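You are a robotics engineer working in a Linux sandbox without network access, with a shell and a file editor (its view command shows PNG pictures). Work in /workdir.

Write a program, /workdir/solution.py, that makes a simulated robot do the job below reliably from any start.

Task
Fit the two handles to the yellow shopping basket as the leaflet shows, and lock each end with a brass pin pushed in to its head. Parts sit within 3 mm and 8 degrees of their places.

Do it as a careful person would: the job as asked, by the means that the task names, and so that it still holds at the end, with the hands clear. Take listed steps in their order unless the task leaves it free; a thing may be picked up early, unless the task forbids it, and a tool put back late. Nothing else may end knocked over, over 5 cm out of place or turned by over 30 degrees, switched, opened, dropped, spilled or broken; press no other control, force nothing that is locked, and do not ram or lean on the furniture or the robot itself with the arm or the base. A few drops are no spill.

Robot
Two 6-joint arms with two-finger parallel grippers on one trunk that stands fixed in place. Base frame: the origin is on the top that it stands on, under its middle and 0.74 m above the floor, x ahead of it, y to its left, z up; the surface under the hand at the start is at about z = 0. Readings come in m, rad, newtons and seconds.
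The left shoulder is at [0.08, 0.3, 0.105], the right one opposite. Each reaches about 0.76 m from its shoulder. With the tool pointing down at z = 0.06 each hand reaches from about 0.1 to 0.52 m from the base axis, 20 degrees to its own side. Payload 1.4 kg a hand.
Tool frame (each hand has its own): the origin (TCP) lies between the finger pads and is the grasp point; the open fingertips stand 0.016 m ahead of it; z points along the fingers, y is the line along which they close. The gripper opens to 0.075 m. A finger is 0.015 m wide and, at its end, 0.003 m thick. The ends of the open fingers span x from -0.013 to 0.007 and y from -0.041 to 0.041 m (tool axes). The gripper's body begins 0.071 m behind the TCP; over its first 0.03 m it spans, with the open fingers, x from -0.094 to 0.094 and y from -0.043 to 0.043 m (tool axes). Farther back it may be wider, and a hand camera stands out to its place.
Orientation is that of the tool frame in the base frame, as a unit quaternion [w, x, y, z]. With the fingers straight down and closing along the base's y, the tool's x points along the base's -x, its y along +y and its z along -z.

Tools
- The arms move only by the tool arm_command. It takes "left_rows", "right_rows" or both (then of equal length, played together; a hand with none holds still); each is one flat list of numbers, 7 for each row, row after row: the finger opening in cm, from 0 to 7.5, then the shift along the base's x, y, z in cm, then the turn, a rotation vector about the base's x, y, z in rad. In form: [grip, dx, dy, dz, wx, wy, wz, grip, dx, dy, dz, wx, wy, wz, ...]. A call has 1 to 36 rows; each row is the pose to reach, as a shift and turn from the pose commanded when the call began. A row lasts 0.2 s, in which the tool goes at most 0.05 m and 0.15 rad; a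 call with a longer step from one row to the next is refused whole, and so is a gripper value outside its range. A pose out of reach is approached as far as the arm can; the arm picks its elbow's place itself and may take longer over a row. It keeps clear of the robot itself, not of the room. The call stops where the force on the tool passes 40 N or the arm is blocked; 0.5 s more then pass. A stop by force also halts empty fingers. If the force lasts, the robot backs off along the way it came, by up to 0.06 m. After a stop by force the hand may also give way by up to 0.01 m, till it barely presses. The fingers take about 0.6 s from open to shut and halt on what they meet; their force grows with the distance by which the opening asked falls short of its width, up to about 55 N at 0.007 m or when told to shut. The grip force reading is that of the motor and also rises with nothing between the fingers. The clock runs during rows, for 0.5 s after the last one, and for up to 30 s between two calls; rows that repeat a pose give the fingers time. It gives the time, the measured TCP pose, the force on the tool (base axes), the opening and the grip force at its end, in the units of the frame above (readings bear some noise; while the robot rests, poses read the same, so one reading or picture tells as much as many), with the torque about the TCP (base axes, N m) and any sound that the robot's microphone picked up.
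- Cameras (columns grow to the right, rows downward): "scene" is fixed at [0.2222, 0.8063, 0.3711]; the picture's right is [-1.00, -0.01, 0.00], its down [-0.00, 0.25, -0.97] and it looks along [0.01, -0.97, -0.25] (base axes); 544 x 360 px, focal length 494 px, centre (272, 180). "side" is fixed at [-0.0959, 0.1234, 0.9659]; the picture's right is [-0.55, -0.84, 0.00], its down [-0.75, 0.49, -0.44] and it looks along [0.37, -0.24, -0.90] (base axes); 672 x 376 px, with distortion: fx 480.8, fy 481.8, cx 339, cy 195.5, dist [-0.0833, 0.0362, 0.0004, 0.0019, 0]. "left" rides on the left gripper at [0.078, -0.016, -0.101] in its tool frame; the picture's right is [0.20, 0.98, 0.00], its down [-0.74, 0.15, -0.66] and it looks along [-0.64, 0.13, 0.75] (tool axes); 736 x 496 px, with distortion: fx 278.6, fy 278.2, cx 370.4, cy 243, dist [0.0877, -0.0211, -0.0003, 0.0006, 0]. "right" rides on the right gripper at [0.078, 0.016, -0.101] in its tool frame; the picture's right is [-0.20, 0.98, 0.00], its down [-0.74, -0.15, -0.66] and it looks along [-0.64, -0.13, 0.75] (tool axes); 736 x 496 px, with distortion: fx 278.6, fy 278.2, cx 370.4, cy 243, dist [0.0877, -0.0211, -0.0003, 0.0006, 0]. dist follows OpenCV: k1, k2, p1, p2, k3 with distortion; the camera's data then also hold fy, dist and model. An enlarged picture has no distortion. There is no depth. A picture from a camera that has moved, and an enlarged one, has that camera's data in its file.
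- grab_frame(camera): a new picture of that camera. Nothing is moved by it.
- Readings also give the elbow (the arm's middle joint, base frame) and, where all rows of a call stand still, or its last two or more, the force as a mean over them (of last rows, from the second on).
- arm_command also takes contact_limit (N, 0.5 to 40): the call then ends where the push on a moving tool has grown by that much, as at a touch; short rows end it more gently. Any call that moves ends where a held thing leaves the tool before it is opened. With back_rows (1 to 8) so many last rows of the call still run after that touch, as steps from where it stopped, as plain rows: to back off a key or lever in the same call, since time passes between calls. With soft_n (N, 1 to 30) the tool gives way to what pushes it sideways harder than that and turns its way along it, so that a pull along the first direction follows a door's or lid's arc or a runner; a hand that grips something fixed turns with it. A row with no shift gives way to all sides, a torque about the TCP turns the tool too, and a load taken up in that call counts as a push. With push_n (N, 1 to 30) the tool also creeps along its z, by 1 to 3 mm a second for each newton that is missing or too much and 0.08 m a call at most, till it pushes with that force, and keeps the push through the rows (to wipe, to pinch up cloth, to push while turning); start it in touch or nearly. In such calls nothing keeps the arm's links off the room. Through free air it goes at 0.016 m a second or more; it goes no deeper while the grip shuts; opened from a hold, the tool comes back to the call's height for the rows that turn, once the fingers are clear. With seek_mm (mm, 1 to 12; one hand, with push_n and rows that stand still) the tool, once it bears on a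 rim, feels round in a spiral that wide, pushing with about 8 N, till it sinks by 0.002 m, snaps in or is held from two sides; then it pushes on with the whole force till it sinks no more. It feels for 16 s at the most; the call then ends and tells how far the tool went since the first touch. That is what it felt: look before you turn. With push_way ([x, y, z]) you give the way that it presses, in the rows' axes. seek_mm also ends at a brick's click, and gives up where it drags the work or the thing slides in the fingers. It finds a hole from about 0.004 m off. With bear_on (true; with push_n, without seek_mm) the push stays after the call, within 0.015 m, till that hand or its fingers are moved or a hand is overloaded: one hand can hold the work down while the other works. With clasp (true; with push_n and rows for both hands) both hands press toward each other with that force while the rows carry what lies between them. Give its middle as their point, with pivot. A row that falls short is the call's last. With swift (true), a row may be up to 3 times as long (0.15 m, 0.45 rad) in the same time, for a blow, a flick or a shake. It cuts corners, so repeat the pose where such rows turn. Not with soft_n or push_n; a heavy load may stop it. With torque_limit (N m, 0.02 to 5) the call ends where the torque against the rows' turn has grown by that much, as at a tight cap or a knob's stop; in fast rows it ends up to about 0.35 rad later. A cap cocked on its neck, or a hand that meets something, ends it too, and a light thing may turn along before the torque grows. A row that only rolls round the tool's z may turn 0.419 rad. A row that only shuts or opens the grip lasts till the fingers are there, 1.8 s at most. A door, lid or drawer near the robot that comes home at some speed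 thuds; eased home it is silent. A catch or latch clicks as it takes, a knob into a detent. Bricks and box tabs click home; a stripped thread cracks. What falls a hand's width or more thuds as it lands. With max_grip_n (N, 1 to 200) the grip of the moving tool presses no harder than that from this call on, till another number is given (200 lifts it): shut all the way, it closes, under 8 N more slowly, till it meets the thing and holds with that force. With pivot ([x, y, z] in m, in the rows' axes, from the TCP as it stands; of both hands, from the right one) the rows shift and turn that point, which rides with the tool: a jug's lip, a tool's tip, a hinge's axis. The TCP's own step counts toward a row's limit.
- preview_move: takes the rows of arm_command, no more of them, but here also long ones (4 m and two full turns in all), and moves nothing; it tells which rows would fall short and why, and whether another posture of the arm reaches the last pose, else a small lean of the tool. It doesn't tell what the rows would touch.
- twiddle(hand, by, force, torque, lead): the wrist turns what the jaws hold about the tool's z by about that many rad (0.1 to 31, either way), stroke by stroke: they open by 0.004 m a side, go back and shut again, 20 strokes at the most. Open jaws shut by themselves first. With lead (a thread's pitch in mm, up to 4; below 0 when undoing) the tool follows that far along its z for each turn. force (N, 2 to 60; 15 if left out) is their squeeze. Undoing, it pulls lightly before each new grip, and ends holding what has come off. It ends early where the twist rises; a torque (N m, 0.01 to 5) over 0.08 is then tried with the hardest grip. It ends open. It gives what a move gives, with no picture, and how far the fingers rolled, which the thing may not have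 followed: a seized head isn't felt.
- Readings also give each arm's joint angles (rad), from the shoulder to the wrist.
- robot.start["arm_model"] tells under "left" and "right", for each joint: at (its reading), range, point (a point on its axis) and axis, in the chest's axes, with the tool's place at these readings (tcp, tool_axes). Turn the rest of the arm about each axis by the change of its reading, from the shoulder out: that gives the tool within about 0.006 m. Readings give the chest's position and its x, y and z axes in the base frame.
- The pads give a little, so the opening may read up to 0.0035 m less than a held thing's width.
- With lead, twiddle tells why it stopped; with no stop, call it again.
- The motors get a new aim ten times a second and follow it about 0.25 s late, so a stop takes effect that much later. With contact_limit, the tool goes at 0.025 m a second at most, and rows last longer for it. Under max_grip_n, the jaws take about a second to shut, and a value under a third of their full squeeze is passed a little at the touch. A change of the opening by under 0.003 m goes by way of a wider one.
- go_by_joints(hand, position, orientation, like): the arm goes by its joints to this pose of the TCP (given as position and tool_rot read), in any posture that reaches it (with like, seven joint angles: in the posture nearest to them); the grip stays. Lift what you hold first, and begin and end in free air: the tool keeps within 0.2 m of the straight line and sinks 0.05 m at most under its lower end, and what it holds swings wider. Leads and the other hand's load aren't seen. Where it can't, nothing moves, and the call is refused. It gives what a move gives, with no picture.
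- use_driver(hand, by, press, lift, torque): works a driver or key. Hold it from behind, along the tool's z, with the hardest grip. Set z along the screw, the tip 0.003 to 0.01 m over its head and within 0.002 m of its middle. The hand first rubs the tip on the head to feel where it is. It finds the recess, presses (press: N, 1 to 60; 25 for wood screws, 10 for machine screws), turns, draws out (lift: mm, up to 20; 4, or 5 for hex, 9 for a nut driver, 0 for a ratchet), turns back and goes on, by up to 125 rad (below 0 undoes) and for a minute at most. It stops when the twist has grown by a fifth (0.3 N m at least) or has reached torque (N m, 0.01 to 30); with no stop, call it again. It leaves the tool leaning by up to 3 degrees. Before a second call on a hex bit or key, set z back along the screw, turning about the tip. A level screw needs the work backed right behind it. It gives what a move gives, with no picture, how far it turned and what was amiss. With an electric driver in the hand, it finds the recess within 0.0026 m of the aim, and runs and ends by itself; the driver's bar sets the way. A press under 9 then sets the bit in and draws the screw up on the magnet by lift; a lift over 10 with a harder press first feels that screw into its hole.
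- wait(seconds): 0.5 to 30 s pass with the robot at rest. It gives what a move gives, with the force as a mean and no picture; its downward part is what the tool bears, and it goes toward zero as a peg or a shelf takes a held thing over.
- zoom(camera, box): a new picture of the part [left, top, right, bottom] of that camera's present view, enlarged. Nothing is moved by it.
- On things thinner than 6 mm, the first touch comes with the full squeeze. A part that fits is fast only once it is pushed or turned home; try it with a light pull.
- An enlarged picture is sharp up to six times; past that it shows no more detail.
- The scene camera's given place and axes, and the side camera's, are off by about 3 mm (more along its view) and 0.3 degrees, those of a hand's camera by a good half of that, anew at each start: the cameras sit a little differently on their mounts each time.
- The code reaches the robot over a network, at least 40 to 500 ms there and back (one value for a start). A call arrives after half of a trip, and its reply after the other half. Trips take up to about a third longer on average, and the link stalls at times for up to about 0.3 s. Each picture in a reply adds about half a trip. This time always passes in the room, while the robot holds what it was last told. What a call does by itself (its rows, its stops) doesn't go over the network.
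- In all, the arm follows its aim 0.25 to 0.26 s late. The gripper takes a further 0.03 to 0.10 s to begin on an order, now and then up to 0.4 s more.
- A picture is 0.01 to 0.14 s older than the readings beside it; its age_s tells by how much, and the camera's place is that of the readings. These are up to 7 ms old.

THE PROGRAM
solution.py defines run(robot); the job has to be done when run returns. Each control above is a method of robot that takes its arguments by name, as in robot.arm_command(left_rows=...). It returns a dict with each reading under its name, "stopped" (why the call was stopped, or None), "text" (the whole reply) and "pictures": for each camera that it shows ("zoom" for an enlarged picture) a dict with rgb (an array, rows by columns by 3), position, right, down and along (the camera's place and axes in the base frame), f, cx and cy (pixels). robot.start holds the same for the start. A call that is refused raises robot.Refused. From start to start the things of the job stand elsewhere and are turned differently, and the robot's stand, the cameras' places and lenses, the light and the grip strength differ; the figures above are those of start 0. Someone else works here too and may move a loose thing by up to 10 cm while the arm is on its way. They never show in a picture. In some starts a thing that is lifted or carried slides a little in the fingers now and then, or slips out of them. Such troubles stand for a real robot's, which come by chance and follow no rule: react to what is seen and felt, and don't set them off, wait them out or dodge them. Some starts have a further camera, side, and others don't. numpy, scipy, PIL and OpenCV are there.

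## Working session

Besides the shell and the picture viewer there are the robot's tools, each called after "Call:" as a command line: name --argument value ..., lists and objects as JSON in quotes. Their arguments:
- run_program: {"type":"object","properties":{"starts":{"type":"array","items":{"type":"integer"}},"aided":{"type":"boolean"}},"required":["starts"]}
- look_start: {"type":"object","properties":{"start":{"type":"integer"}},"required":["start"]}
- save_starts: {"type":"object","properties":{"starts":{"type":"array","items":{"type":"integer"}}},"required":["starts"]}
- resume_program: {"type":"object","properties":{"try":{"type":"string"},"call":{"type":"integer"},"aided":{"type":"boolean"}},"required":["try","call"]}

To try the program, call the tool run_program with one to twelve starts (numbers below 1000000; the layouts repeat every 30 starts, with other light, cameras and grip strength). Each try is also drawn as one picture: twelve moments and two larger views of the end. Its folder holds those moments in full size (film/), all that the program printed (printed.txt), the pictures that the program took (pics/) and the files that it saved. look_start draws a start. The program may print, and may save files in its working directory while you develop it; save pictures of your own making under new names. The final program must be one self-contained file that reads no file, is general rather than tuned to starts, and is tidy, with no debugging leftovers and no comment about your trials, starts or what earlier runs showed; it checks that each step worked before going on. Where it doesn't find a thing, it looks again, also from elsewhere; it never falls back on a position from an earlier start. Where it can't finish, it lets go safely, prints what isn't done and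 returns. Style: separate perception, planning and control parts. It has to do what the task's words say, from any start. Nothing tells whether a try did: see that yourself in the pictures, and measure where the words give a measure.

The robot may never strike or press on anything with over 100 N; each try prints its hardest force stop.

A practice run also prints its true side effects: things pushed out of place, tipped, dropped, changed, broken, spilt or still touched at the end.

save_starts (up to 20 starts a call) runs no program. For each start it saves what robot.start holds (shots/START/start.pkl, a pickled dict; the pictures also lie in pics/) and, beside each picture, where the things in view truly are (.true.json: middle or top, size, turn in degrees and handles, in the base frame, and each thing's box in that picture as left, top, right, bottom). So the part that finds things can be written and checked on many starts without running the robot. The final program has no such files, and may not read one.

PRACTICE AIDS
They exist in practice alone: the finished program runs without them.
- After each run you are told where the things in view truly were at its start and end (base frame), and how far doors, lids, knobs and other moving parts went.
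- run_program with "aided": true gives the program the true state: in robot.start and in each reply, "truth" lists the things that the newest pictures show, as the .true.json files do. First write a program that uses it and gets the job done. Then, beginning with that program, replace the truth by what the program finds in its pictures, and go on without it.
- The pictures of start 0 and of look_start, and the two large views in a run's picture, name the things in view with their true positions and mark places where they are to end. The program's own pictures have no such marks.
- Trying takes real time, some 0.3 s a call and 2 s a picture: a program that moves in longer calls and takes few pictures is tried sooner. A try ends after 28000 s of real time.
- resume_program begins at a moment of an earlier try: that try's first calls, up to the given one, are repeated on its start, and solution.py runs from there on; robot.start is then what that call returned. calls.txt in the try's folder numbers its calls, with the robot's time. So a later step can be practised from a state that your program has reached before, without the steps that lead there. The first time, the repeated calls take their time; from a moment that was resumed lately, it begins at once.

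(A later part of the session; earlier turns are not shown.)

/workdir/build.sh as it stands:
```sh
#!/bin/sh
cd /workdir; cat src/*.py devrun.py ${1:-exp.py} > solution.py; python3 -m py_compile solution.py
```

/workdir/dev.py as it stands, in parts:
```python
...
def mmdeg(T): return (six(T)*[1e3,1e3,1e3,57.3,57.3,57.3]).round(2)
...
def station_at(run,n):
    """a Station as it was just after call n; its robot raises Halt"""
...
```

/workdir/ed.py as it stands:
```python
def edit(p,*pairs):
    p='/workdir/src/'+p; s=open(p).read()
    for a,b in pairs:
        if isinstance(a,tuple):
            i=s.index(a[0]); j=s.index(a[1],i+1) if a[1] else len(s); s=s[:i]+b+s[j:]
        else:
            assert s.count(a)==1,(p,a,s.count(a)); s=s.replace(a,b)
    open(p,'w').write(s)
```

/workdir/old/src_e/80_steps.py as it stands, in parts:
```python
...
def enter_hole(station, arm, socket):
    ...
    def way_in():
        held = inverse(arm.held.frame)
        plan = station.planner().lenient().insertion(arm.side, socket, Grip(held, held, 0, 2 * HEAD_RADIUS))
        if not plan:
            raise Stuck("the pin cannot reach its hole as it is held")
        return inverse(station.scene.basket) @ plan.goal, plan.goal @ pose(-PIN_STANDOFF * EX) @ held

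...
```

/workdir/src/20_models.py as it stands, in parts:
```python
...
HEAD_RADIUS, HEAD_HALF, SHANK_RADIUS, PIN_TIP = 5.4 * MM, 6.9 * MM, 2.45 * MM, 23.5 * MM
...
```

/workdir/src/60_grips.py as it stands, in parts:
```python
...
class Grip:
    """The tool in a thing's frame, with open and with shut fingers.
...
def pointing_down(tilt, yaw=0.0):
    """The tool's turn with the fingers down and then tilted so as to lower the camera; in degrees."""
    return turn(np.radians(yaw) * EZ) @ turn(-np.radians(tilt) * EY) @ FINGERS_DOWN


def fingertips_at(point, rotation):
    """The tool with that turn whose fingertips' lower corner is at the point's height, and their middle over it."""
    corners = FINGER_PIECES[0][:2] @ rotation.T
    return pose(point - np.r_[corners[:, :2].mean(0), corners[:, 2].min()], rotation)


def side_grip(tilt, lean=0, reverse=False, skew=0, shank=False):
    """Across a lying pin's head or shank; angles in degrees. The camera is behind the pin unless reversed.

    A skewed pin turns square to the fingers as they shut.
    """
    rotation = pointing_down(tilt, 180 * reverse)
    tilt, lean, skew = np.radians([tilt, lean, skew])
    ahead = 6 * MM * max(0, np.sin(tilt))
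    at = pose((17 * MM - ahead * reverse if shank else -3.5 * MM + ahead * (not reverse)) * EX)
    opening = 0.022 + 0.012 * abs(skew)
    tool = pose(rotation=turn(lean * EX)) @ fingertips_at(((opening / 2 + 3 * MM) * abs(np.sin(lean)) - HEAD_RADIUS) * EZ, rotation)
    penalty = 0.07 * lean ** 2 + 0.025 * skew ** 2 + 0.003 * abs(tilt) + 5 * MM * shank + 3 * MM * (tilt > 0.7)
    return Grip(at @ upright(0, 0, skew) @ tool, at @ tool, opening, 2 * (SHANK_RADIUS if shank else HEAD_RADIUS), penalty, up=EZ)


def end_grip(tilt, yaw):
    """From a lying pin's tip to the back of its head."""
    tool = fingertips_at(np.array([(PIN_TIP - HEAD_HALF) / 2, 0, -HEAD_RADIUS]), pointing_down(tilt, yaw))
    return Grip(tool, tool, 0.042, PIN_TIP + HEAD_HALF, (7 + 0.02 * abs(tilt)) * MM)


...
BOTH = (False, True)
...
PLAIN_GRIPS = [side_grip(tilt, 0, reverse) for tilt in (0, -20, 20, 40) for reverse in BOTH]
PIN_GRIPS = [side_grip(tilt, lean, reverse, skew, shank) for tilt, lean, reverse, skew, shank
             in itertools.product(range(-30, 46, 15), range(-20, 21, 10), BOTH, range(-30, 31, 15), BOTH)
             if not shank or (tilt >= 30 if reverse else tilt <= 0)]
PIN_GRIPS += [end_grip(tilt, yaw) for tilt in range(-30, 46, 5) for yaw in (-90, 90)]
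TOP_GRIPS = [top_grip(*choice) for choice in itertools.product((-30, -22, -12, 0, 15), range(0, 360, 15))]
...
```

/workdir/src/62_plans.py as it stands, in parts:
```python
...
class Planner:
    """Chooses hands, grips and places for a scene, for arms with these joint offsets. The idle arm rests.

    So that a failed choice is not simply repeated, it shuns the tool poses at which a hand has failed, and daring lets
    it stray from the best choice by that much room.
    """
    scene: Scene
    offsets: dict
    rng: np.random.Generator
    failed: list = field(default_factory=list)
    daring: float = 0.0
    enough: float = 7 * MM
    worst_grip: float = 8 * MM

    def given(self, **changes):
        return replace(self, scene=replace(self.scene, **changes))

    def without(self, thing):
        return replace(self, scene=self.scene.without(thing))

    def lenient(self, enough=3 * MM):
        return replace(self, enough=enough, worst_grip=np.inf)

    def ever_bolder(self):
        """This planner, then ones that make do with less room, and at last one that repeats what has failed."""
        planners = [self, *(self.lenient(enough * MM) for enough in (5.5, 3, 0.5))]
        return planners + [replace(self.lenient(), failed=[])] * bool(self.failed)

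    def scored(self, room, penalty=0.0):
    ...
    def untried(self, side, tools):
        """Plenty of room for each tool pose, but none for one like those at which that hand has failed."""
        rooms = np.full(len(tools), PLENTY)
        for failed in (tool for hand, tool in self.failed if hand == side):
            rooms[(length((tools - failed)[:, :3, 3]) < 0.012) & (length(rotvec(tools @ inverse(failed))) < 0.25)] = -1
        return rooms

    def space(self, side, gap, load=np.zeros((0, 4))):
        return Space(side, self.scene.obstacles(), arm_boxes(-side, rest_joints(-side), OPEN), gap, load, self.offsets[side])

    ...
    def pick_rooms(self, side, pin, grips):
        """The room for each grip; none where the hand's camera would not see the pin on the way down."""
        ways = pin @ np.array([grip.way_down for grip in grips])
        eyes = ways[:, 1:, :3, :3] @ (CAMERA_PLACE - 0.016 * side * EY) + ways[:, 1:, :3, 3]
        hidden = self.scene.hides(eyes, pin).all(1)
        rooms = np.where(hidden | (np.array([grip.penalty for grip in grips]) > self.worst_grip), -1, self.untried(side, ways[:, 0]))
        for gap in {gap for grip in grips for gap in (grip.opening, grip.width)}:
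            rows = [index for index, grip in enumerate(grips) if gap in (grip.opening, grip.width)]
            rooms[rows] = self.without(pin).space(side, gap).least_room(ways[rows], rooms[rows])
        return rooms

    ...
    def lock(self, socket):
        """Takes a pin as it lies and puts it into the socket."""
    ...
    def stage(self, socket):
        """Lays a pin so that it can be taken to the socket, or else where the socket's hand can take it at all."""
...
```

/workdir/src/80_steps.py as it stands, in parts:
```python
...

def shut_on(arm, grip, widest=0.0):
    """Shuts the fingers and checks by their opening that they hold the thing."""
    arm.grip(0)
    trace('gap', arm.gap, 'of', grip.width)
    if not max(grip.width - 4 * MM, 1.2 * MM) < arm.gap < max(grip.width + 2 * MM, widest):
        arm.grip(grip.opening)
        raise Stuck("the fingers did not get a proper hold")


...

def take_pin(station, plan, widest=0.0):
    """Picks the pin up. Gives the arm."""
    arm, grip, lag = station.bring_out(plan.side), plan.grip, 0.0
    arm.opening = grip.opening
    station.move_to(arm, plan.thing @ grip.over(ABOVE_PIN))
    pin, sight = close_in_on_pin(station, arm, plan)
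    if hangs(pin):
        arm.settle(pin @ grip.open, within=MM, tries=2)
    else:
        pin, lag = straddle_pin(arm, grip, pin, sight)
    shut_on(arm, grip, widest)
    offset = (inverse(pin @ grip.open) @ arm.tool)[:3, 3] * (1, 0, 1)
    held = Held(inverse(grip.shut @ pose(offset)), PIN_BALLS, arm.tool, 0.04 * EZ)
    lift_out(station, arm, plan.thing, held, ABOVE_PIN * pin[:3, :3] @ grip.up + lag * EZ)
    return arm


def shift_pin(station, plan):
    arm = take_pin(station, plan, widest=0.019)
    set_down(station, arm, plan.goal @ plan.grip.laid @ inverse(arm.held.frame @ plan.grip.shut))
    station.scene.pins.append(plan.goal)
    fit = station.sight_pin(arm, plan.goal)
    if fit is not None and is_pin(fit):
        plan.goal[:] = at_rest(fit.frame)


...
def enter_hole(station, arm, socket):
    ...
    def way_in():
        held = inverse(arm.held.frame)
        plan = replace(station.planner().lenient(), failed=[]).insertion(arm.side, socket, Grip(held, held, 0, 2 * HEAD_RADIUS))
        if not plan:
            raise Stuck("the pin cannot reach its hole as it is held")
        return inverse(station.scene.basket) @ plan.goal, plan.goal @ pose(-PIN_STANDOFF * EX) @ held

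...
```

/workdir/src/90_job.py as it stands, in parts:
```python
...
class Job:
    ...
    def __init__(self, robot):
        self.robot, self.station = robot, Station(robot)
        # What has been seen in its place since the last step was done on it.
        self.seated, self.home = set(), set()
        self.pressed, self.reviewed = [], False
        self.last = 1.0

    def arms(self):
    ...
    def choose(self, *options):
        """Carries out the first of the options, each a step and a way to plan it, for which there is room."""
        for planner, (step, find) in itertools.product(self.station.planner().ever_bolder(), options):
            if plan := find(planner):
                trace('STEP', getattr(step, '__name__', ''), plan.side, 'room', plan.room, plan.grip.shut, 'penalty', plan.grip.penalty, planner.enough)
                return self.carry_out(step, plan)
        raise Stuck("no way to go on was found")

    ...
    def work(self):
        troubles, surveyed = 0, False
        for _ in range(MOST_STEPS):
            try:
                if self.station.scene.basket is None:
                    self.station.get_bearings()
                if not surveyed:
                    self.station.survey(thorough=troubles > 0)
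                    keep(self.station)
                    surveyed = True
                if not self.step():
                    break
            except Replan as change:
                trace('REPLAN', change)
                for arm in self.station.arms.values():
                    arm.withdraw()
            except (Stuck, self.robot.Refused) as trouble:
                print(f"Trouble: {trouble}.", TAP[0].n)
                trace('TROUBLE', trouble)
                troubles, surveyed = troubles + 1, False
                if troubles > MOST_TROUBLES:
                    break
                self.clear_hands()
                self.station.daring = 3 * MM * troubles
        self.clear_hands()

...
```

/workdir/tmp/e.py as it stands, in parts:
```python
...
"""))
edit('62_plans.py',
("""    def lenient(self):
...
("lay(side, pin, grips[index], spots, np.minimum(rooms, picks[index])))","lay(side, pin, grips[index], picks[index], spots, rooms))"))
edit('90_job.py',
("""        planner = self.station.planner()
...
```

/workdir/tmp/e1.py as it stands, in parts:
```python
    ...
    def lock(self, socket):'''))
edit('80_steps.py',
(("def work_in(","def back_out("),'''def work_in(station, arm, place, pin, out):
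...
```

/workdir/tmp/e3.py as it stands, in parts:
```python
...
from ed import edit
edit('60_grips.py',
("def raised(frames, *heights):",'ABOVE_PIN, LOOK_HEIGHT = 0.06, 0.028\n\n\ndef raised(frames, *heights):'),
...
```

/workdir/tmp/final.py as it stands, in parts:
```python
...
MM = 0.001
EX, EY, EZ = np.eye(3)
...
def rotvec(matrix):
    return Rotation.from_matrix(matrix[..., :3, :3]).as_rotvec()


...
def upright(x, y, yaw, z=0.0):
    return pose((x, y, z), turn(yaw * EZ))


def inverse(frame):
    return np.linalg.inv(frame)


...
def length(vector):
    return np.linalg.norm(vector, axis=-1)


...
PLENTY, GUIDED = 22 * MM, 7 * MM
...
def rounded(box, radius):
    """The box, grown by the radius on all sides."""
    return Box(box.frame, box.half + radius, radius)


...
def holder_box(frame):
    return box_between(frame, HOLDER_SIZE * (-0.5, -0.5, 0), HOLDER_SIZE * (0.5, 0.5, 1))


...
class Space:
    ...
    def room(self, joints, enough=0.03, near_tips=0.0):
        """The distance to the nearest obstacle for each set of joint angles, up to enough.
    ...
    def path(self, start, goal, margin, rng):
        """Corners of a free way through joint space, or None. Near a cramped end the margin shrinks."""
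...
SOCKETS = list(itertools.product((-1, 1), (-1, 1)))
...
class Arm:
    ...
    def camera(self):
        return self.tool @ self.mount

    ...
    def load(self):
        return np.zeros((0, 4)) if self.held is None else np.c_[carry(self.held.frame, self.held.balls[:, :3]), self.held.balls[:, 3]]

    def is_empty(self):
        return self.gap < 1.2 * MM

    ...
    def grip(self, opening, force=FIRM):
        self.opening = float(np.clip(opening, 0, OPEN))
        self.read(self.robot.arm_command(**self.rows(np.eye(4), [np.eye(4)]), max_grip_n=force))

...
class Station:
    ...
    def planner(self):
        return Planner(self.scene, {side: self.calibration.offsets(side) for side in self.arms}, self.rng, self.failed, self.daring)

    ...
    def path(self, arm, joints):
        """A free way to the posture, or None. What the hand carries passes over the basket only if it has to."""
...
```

```bash
cd /workdir; python - <<'E'
from ed import edit
edit('60_grips.py',
('''def side_grip(tilt, lean=0, reverse=False, skew=0, shank=False):
    """Across a lying pin's head or shank; angles in degrees. The camera is behind the pin unless reversed.

    A skewed pin turns square to the fingers as they shut.
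    """''','''def side_grip(tilt, lean=0, reverse=False, skew=0, shank=False, narrow=False):
    """Across a lying pin's head or shank; angles in degrees. The camera is behind the pin unless reversed.

    A skewed pin turns square to the fingers as they shut. Narrow fingers fit closer to another thing.
    """'''),
('''    opening = 0.022 + 0.012 * abs(skew)
''','''    width = 2 * (SHANK_RADIUS if shank else HEAD_RADIUS)
    opening = width + 6 * MM if narrow else 0.022 + 0.012 * abs(skew)
'''),
('''5 * MM * shank + 3 * MM * (tilt > 0.7)
    return Grip(at @ upright(0, 0, skew) @ tool, at @ tool, opening, 2 * (SHANK_RADIUS if shank else HEAD_RADIUS), penalty, up=EZ)''',
'''(5 * shank + 3 * (tilt > 0.7) + 3 * narrow) * MM
    return Grip(at @ upright(0, 0, skew) @ tool, at @ tool, opening, width, penalty, up=EZ)'''),
('''def end_grip(tilt, yaw):
    """From a lying pin's tip to the back of its head."""
    tool = fingertips_at(np.array([(PIN_TIP - HEAD_HALF) / 2, 0, -HEAD_RADIUS]), pointing_down(tilt, yaw))
    return Grip(tool, tool, 0.042, PIN_TIP + HEAD_HALF, (7 + 0.02 * abs(tilt)) * MM)''',
'''def end_grip(tilt, yaw, back):
    """From a lying pin's tip to the back of its head, with the fingers set back so far towards the camera."""
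    tool = fingertips_at(np.array([(PIN_TIP - HEAD_HALF) / 2, -back * np.sign(yaw), -HEAD_RADIUS]), pointing_down(tilt, yaw))
    return Grip(tool, tool, 0.042, PIN_TIP + HEAD_HALF, (7 + 0.02 * abs(tilt)) * MM + 0.3 * back)'''),
('''PIN_GRIPS = [side_grip(tilt, lean, reverse, skew, shank) for tilt, lean, reverse, skew, shank
             in itertools.product(range(-30, 46, 15), range(-20, 21, 10), BOTH, range(-30, 31, 15), BOTH)
             if not shank or (tilt >= 30 if reverse else tilt <= 0)]
PIN_GRIPS += [end_grip(tilt, yaw) for tilt in range(-30, 46, 5) for yaw in (-90, 90)]''',
'''PIN_GRIPS = [side_grip(tilt, lean, reverse, skew, shank, narrow) for tilt, lean, reverse, skew, shank, narrow
             in itertools.product(range(-30, 46, 15), range(-20, 21, 10), BOTH, range(-30, 31, 15), BOTH, BOTH)
             if (not shank or (tilt >= 30 if reverse else tilt <= 0)) and not (narrow and skew)]
PIN_GRIPS += [end_grip(*choice) for choice in itertools.product(range(-30, 46, 5), (-90, 90), (0, 3.5 * MM))]'''))
edit('62_plans.py',
('''    So that a failed choice is not simply repeated, it shuns the tool poses at which a hand has failed, and daring lets
    it stray from the best choice by that much room.''','''    So that a failed choice is not simply repeated, it shuns the tool poses at which a hand has failed more often than
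    its patience allows, and daring lets it stray from the best choice by that much room.'''),
('''    worst_grip: float = 8 * MM
''','''    worst_grip: float = 8 * MM
    patience: float = 0
'''),
('''    def lenient(self, enough=3 * MM):
        return replace(self, enough=enough, worst_grip=np.inf)

    def ever_bolder(self):
        """This planner, then ones that make do with less room, and at last one that repeats what has failed."""
        planners = [self, *(self.lenient(enough * MM) for enough in (5.5, 3, 0.5))]
        return planners + [replace(self.lenient(), failed=[])] * bool(self.failed)
''','''    def lenient(self, enough=3 * MM, patience=np.inf):
        return replace(self, enough=enough, worst_grip=np.inf, patience=patience)

    def ever_bolder(self):
        """This planner, then ones that make do with less room or repeat what has failed."""
        levels = ((5.5, 0), (5.5, 1), (3, 0), (0.5, 0), (3, np.inf))
        return [self, *(self.lenient(enough * MM, patience) for enough, patience in levels if self.failed or not patience)]
'''),
('''        rooms = np.full(len(tools), PLENTY)
        for failed in (tool for hand, tool in self.failed if hand == side):
            rooms[(length((tools - failed)[:, :3, 3]) < 0.012) & (length(rotvec(tools @ inverse(failed))) < 0.25)] = -1
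        return rooms
''','''        failures = np.zeros(len(tools))
        for failed in (tool for hand, tool in self.failed if hand == side):
            failures += (length((tools - failed)[:, :3, 3]) < 0.012) & (length(rotvec(tools @ inverse(failed))) < 0.25)
        return np.where(failures > self.patience, -1, PLENTY)
'''),
('''        """The room for each grip; none where the hand's camera would not see the pin on the way down."""
''','''        """The room for each grip; none where the hand's camera would not see the pin on the way down.

        However little room is enough, a finger must not land on a holder.
        """
        holders = [rounded(holder_box(holder), max(0.0, 4.5 * MM - self.enough)) for holder in self.scene.holders]
        beside = self.given(holders=[], others=self.scene.others + holders).without(pin)
'''),
("rooms[rows] = self.without(pin).space(side, gap).least_room","rooms[rows] = beside.space(side, gap).least_room"))
edit('80_steps.py',
("replace(station.planner().lenient(), failed=[]).insertion","station.planner().lenient().insertion"),
('''def shut_on(arm, grip, widest=0.0):
    """Shuts the fingers and checks by their opening that they hold the thing."""''','''def shut_on(arm, grip, anyhow=False):
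    """Shuts the fingers and checks by their opening that they hold the thing as planned, or else a pin anyhow."""'''),
('''    if not max(grip.width - 4 * MM, 1.2 * MM) < arm.gap < max(grip.width + 2 * MM, widest):''',
'''    least, most = (0, max(grip.width + 2 * MM, 0.019)) if anyhow else (grip.width - 4 * MM, grip.width + 2 * MM)
    if arm.is_empty() or not least < arm.gap < most:'''),
("def take_pin(station, plan, widest=0.0):","def take_pin(station, plan, anyhow=False):"),
("shut_on(arm, grip, widest)","shut_on(arm, grip, anyhow)"),("take_pin(station, plan, widest=0.019)","take_pin(station, plan, anyhow=True)"))
E
cat > tmp/t1.py <<'E'
import sys,time; sys.path.insert(0,'/workdir')
from dev import *
g=end_grip(0,90,.004); print('camera dir',g.open[:3,0],'shift',g.open[:3,3]-end_grip(0,90,0).open[:3,3], len(PIN_GRIPS))
for n in (350,414):
    S=station_at('runs/035_start113',n); sc=S.scene
    sock=[s for s in SOCKETS if s not in sc.pinned][0]
    r=S.planner().lenient(.007).pick_rooms(1,sc.pins[0],PIN_GRIPS)
    for i in np.argsort(-r)[:10]: g=PIN_GRIPS[i]; print('   ',(r[i]*1e3).round(1),g.opening,g.width,round(g.penalty*1e3,1),mmdeg(g.open))
    for Q in S.planner().ever_bolder():
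        t=time.time(); p=Q.lock(sock) or Q.stage(sock); print(n,Q.enough,bool(p),p and (p.side,p.grip.opening,p.grip.penalty,mmdeg(p.grip.open)),time.time()-t)
E
python tmp/t1.py
```

```text
camera dir [-0. -1.  0.] shift [ 0.    -0.004  0.   ] 574
    3.7 0.016800000000000002 0.0108 16.9 [-10.39  -4.69  12.88   9.74 133.32  23.51]
    3.6 0.042 0.0304 8.2 [  8.3    6.03  11.31 122.06 122.06 -10.68]
    3.4 0.0109 0.004900000000000001 8.8 [  21.38    0.     11.35   -0.   -165.01   -0.  ]
    3.1 0.0109 0.004900000000000001 10.1 [ 17.25  -2.1   11.88   0.   179.33  15.69]
    2.9 0.016800000000000002 0.0108 11.5 [  -3.75   -4.96   13.62 -160.01    0.      0.  ]
    2.9 0.022 0.0108 8.5 [  -3.75   -5.26   14.46 -160.01    0.      0.  ]
    2.8 0.016800000000000002 0.0108 6.7 [ -8.28  -2.29  12.99   3.51 149.52  13.08]
    2.8 0.016800000000000002 0.0108 3.8 [ -5.85   0.    11.48   0.   165.01   0.  ]
    2.7 0.016800000000000002 0.0108 13.1 [ -8.28  -5.17  14.19   6.99 148.03  26.1 ]
    2.6 0.016800000000000002 0.0108 5.9 [ -5.85  -2.34  13.25   1.89 164.43  14.39]
350 0.007 False Plan(score=-1.0, side=0.0, thing=None, grip=None, goal=None, room=-1.0) 1.8321540355682373
350 0.0055 False Plan(score=-1.0, side=0.0, thing=None, grip=None, goal=None, room=-1.0) 2.3730852603912354
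350 0.003 False Plan(score=-1.0, side=0.0, thing=None, grip=None, goal=None, room=-1.0) 2.1614022254943848
350 0.0005 True (1.0, 0.042, 0.00835, array([  8.3 ,   7.4 ,  11.48, 119.28, 119.28, -15.7 ])) 0.32740044593811035
    10.4 0.042 0.0304 8.7 [  8.3   11.28  11.21 110.41 110.41 -29.58]
    8.6 0.042 0.0304 8.6 [  8.3   10.04  11.43 113.45 113.45 -25.15]
    6.9 0.042 0.0304 7.6 [  8.3    7.78  11.21 110.41 110.41 -29.58]
    6.7 0.042 0.0304 8.5 [  8.3    8.74  11.52 116.41 116.41 -20.53]
    6.3 0.0109 0.004900000000000001 16.5 [ 17.25   4.61  12.68   0.   177.28 -31.26]
    6.1 0.0109 0.004900000000000001 10.1 [ 17.25   2.1   11.88   0.   179.33 -15.69]
    5.5 0.042 0.0304 7.5 [  8.3    6.54  11.43 113.45 113.45 -25.15]
    5.1 0.042 0.0304 8.3 [  8.3    7.4   11.48 119.28 119.28 -15.7 ]
    4.7 0.0109 0.004900000000000001 17.3 [  21.38    4.87   13.38   -3.78 -162.69   28.69]
    4.6 0.022 0.0108 8.5 [  -3.75   -5.26   14.46 -160.01    0.      0.  ]
414 0.007 False Plan(score=-1.0, side=0.0, thing=None, grip=None, goal=None, room=-1.0) 2.0300967693328857
414 0.0055 True (1.0, 0.042, 0.00865, array([  8.3 ,  11.28,  11.21, 110.41, 110.41, -29.58])) 0.43274545669555664
414 0.003 True (-1.0, np.float64(0.022), np.float64(0.00213232193850696), array([  -3.75,   -2.26,   12.83, -170.01,    0.  ,    0.  ])) 0.10487818717956543
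414 0.0005 True (-1.0, np.float64(0.022), np.float64(0.00213232193850696), array([  -3.75,   -2.26,   12.83, -170.01,    0.  ,    0.  ])) 0.09615182876586914
```

```bash
cd /workdir; cat > tmp/t2.py <<'E'
import sys,time; sys.path.insert(0,'/workdir')
from dev import *
for n in (350,414):
    S=station_at('runs/035_start113',n); sc=S.scene
    for b in sc.others[3:]: print(n,mmdeg(b.frame),(b.half*1e3).round())
E
python tmp/t2.py; python - <<'E'
import json
for t in json.load(open('/workdir/shots/23/pics/000_scene.true.json'))['things']: print(t['name'],t['centre'],t['size'])
E
```

```text
350 [186.52 294.49   0.     0.     0.    45.35] [ 27.  24. 102.]
350 [183.1  363.47   0.     0.     0.    45.35] [26. 27. 65.]
350 [235.13 522.79   0.     0.     0.    90.36] [ 96.  52. 296.]
350 [252.6  282.9    0.     0.     0.    90.36] [20. 20. 48.]
350 [245.94 390.86   0.     0.     0.    90.36] [20. 14. 46.]
350 [250.24 340.88   0.     0.     0.    90.36] [18. 14. 40.]
350 [310.45 307.25   0.     0.     0.    90.36] [12. 14. 24.]
350 [307.96 387.24   0.     0.     0.    90.36] [20. 12. 28.]
350 [354.92 557.53   0.     0.     0.    90.36] [ 86.  44. 252.]
350 [405.58 449.84   0.     0.     0.    90.36] [14. 14. 24.]
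350 [537.26 502.64   0.     0.     0.     0.35] [ 58. 142. 296.]
414 [190.   294.     0.     0.     0.    90.01] [28. 24. 48.]
414 [188.   364.     0.     0.     0.    90.01] [30. 22. 36.]
414 [238. 534.   0.   0.   0.   0.] [ 56. 108.  96.]
414 [258.   284.     0.     0.     0.    90.01] [18. 20. 44.]
414 [254.   388.     0.     0.     0.    75.97] [19. 15. 32.]
414 [256.   336.     0.     0.     0.    90.01] [18. 14. 32.]
414 [318.4  306.8    0.     0.     0.    63.44] [13. 23. 24.]
414 [314.   390.     0.     0.     0.    90.01] [20. 12. 24.]
414 [358.   560.     0.     0.     0.    90.01] [82. 48. 56.]
414 [412. 446.   0.   0.   0.   0.] [14. 12. 24.]
414 [544. 498.   0.   0.   0.   0.] [ 58. 144. 296.]
414 [ 551.2  -269.6     0.      0.      0.     63.44] [24. 27. 24.]
414 [574.8  287.6    0.     0.     0.    63.44] [21. 10. 24.]
shopping basket [0.255, -0.07, 0.055] [0.179, 0.214, 0.11]
basket handle [0.26, 0.135, 0.065] [0.007, 0.114, 0.119]
brass pin [0.128, 0.073, 0.006] [0.011, 0.011, 0.031]
brass pin [0.198, 0.214, 0.006] [0.011, 0.011, 0.031]
basket handle [0.239, -0.228, 0.065] [0.007, 0.114, 0.119]
wing nut [0.325, 0.295, 0.01] [0.038, 0.015, 0.02]
wing nut [0.325, 0.37, 0.01] [0.038, 0.015, 0.02]
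strap guide [0.265, 0.27, 0.017] [0.014, 0.022, 0.033]
brass spacer [0.265, 0.325, 0.011] [0.017, 0.016, 0.022]
brass spacer [0.265, 0.375, 0.011] [0.017, 0.016, 0.022]
handle holder [0.239, -0.253, 0.012] [0.09, 0.144, 0.024]
handle holder [0.26, 0.16, 0.012] [0.09, 0.144, 0.024]
roller [0.2, 0.285, 0.011] [0.036, 0.034, 0.021]
roller [0.2, 0.355, 0.011] [0.036, 0.034, 0.021]
cover plate [0.376, 0.56, 0.017] [0.204, 0.055, 0.006]
leaflet [0.516, -0.038, 0.133] [0.42, 0.193, 0.265]
```

```bash
cd /workdir; grep -h STEP runs/03[35]*/trace.txt | awk '{print $4,$NF}' | sort | uniq -c; grep STEP runs/03[35]*/trace.txt | awk '$NF<0.005' | cut -c1-170; cat > tmp/t3.py <<'E'
import sys,time; sys.path.insert(0,'/workdir')
from dev import *
for f in sorted(glob.glob('runs/03[35]*/scenes.pkl')):
    for k in pickle.load(open(f,'rb')):
        print(f[5:17],k['n'],[int(h[2]*1e3) for fr,h,r in k['scene']['others'][3:] if max(h[:2])<.04 and fr[0,3]<.42 and abs(fr[1,3])<.43])
E
python tmp/t3.py; cat src/56_views.py
```

```text
     11 -1.0 0.007
     15 1.0 0.007
      1 insert_pin 0.0005
     70 insert_pin 0.007
     32 seat_handle 0.007
      1 shift_pin 0.0055
     16 shift_pin 0.007
      7 slide_basket 0.007
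runs/035_start113/trace.txt:350 465s STEP insert_pin -1.0 room 0.0029 [  -3.8   -2.3   12.8 -170.     0.     0. ] penalty 0.0021 0.0005
033_start100 58 [83, 60, 40, 32, 37, 24, 24]
033_start60/ 62 [66, 68, 56, 36, 36, 24, 24, 24]
033_start61/ 57 [68, 48, 24]
033_start61/ 384 [52, 54, 44, 28]
033_start62/ 64 [60, 48, 45, 24]
033_start62/ 477 [55, 55, 45, 33]
033_start64/ 60 [54, 44, 33, 24]
033_start65/ 60 [48, 44, 24]
033_start66/ 62 [64, 44, 46, 29, 24, 24]
033_start67/ 62 [89, 76, 44, 38, 49, 24, 28]
033_start68/ 63 []
033_start68/ 270 [48]
033_start69/ 58 [44, 40, 48, 32, 32, 24, 24]
033_start73/ 61 [104, 64, 48, 24, 37, 36, 24, 27]
033_start73/ 213 [131, 65, 24, 72, 52, 45, 24, 34]
033_start75/ 59 [68, 59, 24, 60, 56, 41, 36, 32]
035_start113 63 [101, 65, 48, 46, 40, 24, 28]
035_start113 414 [48, 36, 44, 32, 32, 24, 24]
035_start86/ 60 [56, 52, 44, 32, 32, 24, 24]
035_start86/ 352 [48, 52, 24, 52, 40, 40, 27, 28]
035_start88/ 62 [56, 40, 24, 72, 56, 32, 32, 24, 24]
035_start89/ 66 [56]
035_start89/ 290 [48]


# =============================================================================
# Planning: where to look from
# =============================================================================

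def survey_postures(side, mount, rng):
    """Postures from which the hand's camera looks down at the table."""
    joints = rng.uniform((-1.7, -1.0, 0.9, 0.0, -0.9, -1.9), (0.7, 0.5, 2.4, 1.42, 0.9, 1.9), (30000, 6)) * (side, 1, 1, 1, 1, 1)
    tools = tool_frame(side, joints)
    cameras = tools @ mount
    ahead = cameras[:, :3, :3] @ unit(np.array([0, -0.35, 1]))
    aim = cameras[:, :3, 3] + ahead * (cameras[:, 2, 3:] - 0.05) / np.maximum(-ahead[:, 2:], 1e-3)
    joints = joints[in_work_area(aim) & (tools[:, 2, 3] > 0.15) & (cameras[:, 2, 3] > 0.17)][:2500]
    return joints[Space(side, [], [], OPEN).room(joints) > 0.025]


def aimed_postures(side, mount, eyes, target, rng):
    """Postures with the camera at one of the eyes and the target somewhere in its picture, above the fingers."""
    along = unit(target - eyes)
    right = unit(np.cross(along, rng.normal(size=eyes.shape)))
    aside = Rotation.from_rotvec(rng.uniform((-0.5, -0.5, 0), (-0.1, 0.5, 0), eyes.shape)).as_matrix()
    cameras = np.tile(np.eye(4), (len(eyes), 1, 1))
    cameras[:, :3, :3], cameras[:, :3, 3] = np.stack([right, np.cross(along, right), along], -1) @ aside, eyes
    joints = joints_for(side, cameras @ inverse(mount))
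    return joints[joint_room(joints) > 0.12]


class Viewpoints:
    """Postures of one arm, from which to choose a place for its camera."""

    def __init__(self, side, mount, lens, joints):
        self.joints, self.cameras, self.lens = joints, tool_frame(side, joints) @ mount, lens
        self.eyes = self.cameras[:, :3, 3]

    def sees(self, points, hiding):
        """For each posture and point: whether it shows in the picture, clear of the fingers and the boxes."""
        parts = []
        for cameras in np.array_split(self.cameras, len(self.cameras) * len(points) // 200000 + 1):
            eyes = cameras[:, None, :3, 3]
            seen = self.lens.shows(self.lens.project((points - eyes) @ cameras[:, :3, :3]))
            rows, columns = np.nonzero(seen)
            for box in hiding:
                seen[rows, columns] &= ~box.hides(eyes[rows, 0], points[columns])
            parts.append(seen)
        return np.concatenate(parts)

    def sees_basket(self, basket, hiding):
        """For each posture, the share of the basket that shows."""
        return self.sees(carry(basket_hull(basket).frame, 0.7 * CUBE * basket_hull(basket).half), hiding).mean(1)

    def apart_from(self, boxes, points):
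        """For each posture, the share of the points that have none of the boxes before or behind them."""
        eyes = self.eyes[:, None]
        far = eyes + unit(points - eyes)
        return 1 - np.any([box.hides(eyes, far) for box in boxes] + [np.zeros(far.shape[:2])], 0).mean(1)

    def travel(self, joints):
        return length((self.joints - joints) * JOINT_LEVERS)

    def ranked(self, scores, space, start, margin=0.022):
        """Indices of the free postures that score above zero, best first; near ones are preferred."""
        order = np.argsort(-scores / (1 + 0.5 * self.travel(start)))[:400]
        order = order[scores[order] > 0]
        return order[space.room(self.joints[order], margin) >= margin]


def around(rng, frame, low, high, count=6000):
    return carry(frame, rng.uniform(low, high, (count, 3)))


def handle_eyes(handle, rng):
    """Places that face a handle's flat side from somewhat above."""
    yaw, rise, distance = rng.uniform((-0.85, 0.1, 0.16), (0.85, 0.95, 0.34), (8000, 3)).T
    yaw += np.pi * rng.integers(2, size=len(yaw))
    offsets = distance[:, None] * np.c_[np.sin(yaw) * np.cos(rise), np.cos(yaw) * np.cos(rise), np.sin(rise)]
    return carry(handle, offsets + ARCH_Z * EZ)


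def bare_behind(eyes, points, scene, boxes):
    """For each eye (N, 1, 3), the share of its points behind which only the table top shows."""
    sight = unit(points - eyes)
    ground = eyes + sight * eyes[..., 2:] / np.maximum(-sight[..., 2:], 0.05)
    on_table = (ground[..., 0] > 0) & (ground[..., 0] < 0.6) & (ground[..., 1] < 0.5)
    hidden = [box.hides(eyes, ground) for box in [*scene.obstacles(), basket_hull(scene.basket), *ROBOT_BOXES, *boxes]]
    return (on_table & ~np.any(hidden, 0)).mean(1)
```

```bash
cd /workdir; python - <<'E'
from ed import edit
edit('62_plans.py',
('''    def ever_bolder(self):
        """This planner, then ones that make do with less room or repeat what has failed."""
        levels = ((5.5, 0), (5.5, 1), (3, 0), (0.5, 0), (3, np.inf))
''','''    def ever_bolder(self, cramped):
        """This planner, then ones that make do with less room or repeat what has failed; if cramped, with hardly any room."""
        levels = [(5.5, 0), (5.5, 1)] + [(3, 0), (0.5, 0), (3, np.inf)] * cramped
'''))
edit('90_job.py',
('''        self.last = 1.0
''','''        self.last, self.looked_again = 1.0, False
'''),
('''        """Carries out the first of the options, each a step and a way to plan it, for which there is room."""
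        for planner, (step, find) in itertools.product(self.station.planner().ever_bolder(), options):''',
'''        """Carries out the first of the options, each a step and a way to plan it, for which there is room.

        A cramped step is taken only after another look at the table has shown no better one.
        """
        cramped, self.looked_again = self.looked_again, False
        for planner, (step, find) in itertools.product(self.station.planner().ever_bolder(cramped), options):'''),
('''                    surveyed = True
''','''                    surveyed, self.looked_again = True, troubles > 0
'''))
E
grep -n "ever_bolder" *.py; ./build.sh
```

```text
simplan.py:20:        c=next(((k,p,l) for l,Q in zip(['','!','!!','!!!'],P.ever_bolder()) for k,p in options(Q) if p),None)
solution.py:1738:    def ever_bolder(self):
solution.py:2813:        for planner, (step, find) in itertools.product(self.station.planner().ever_bolder(), options):
```

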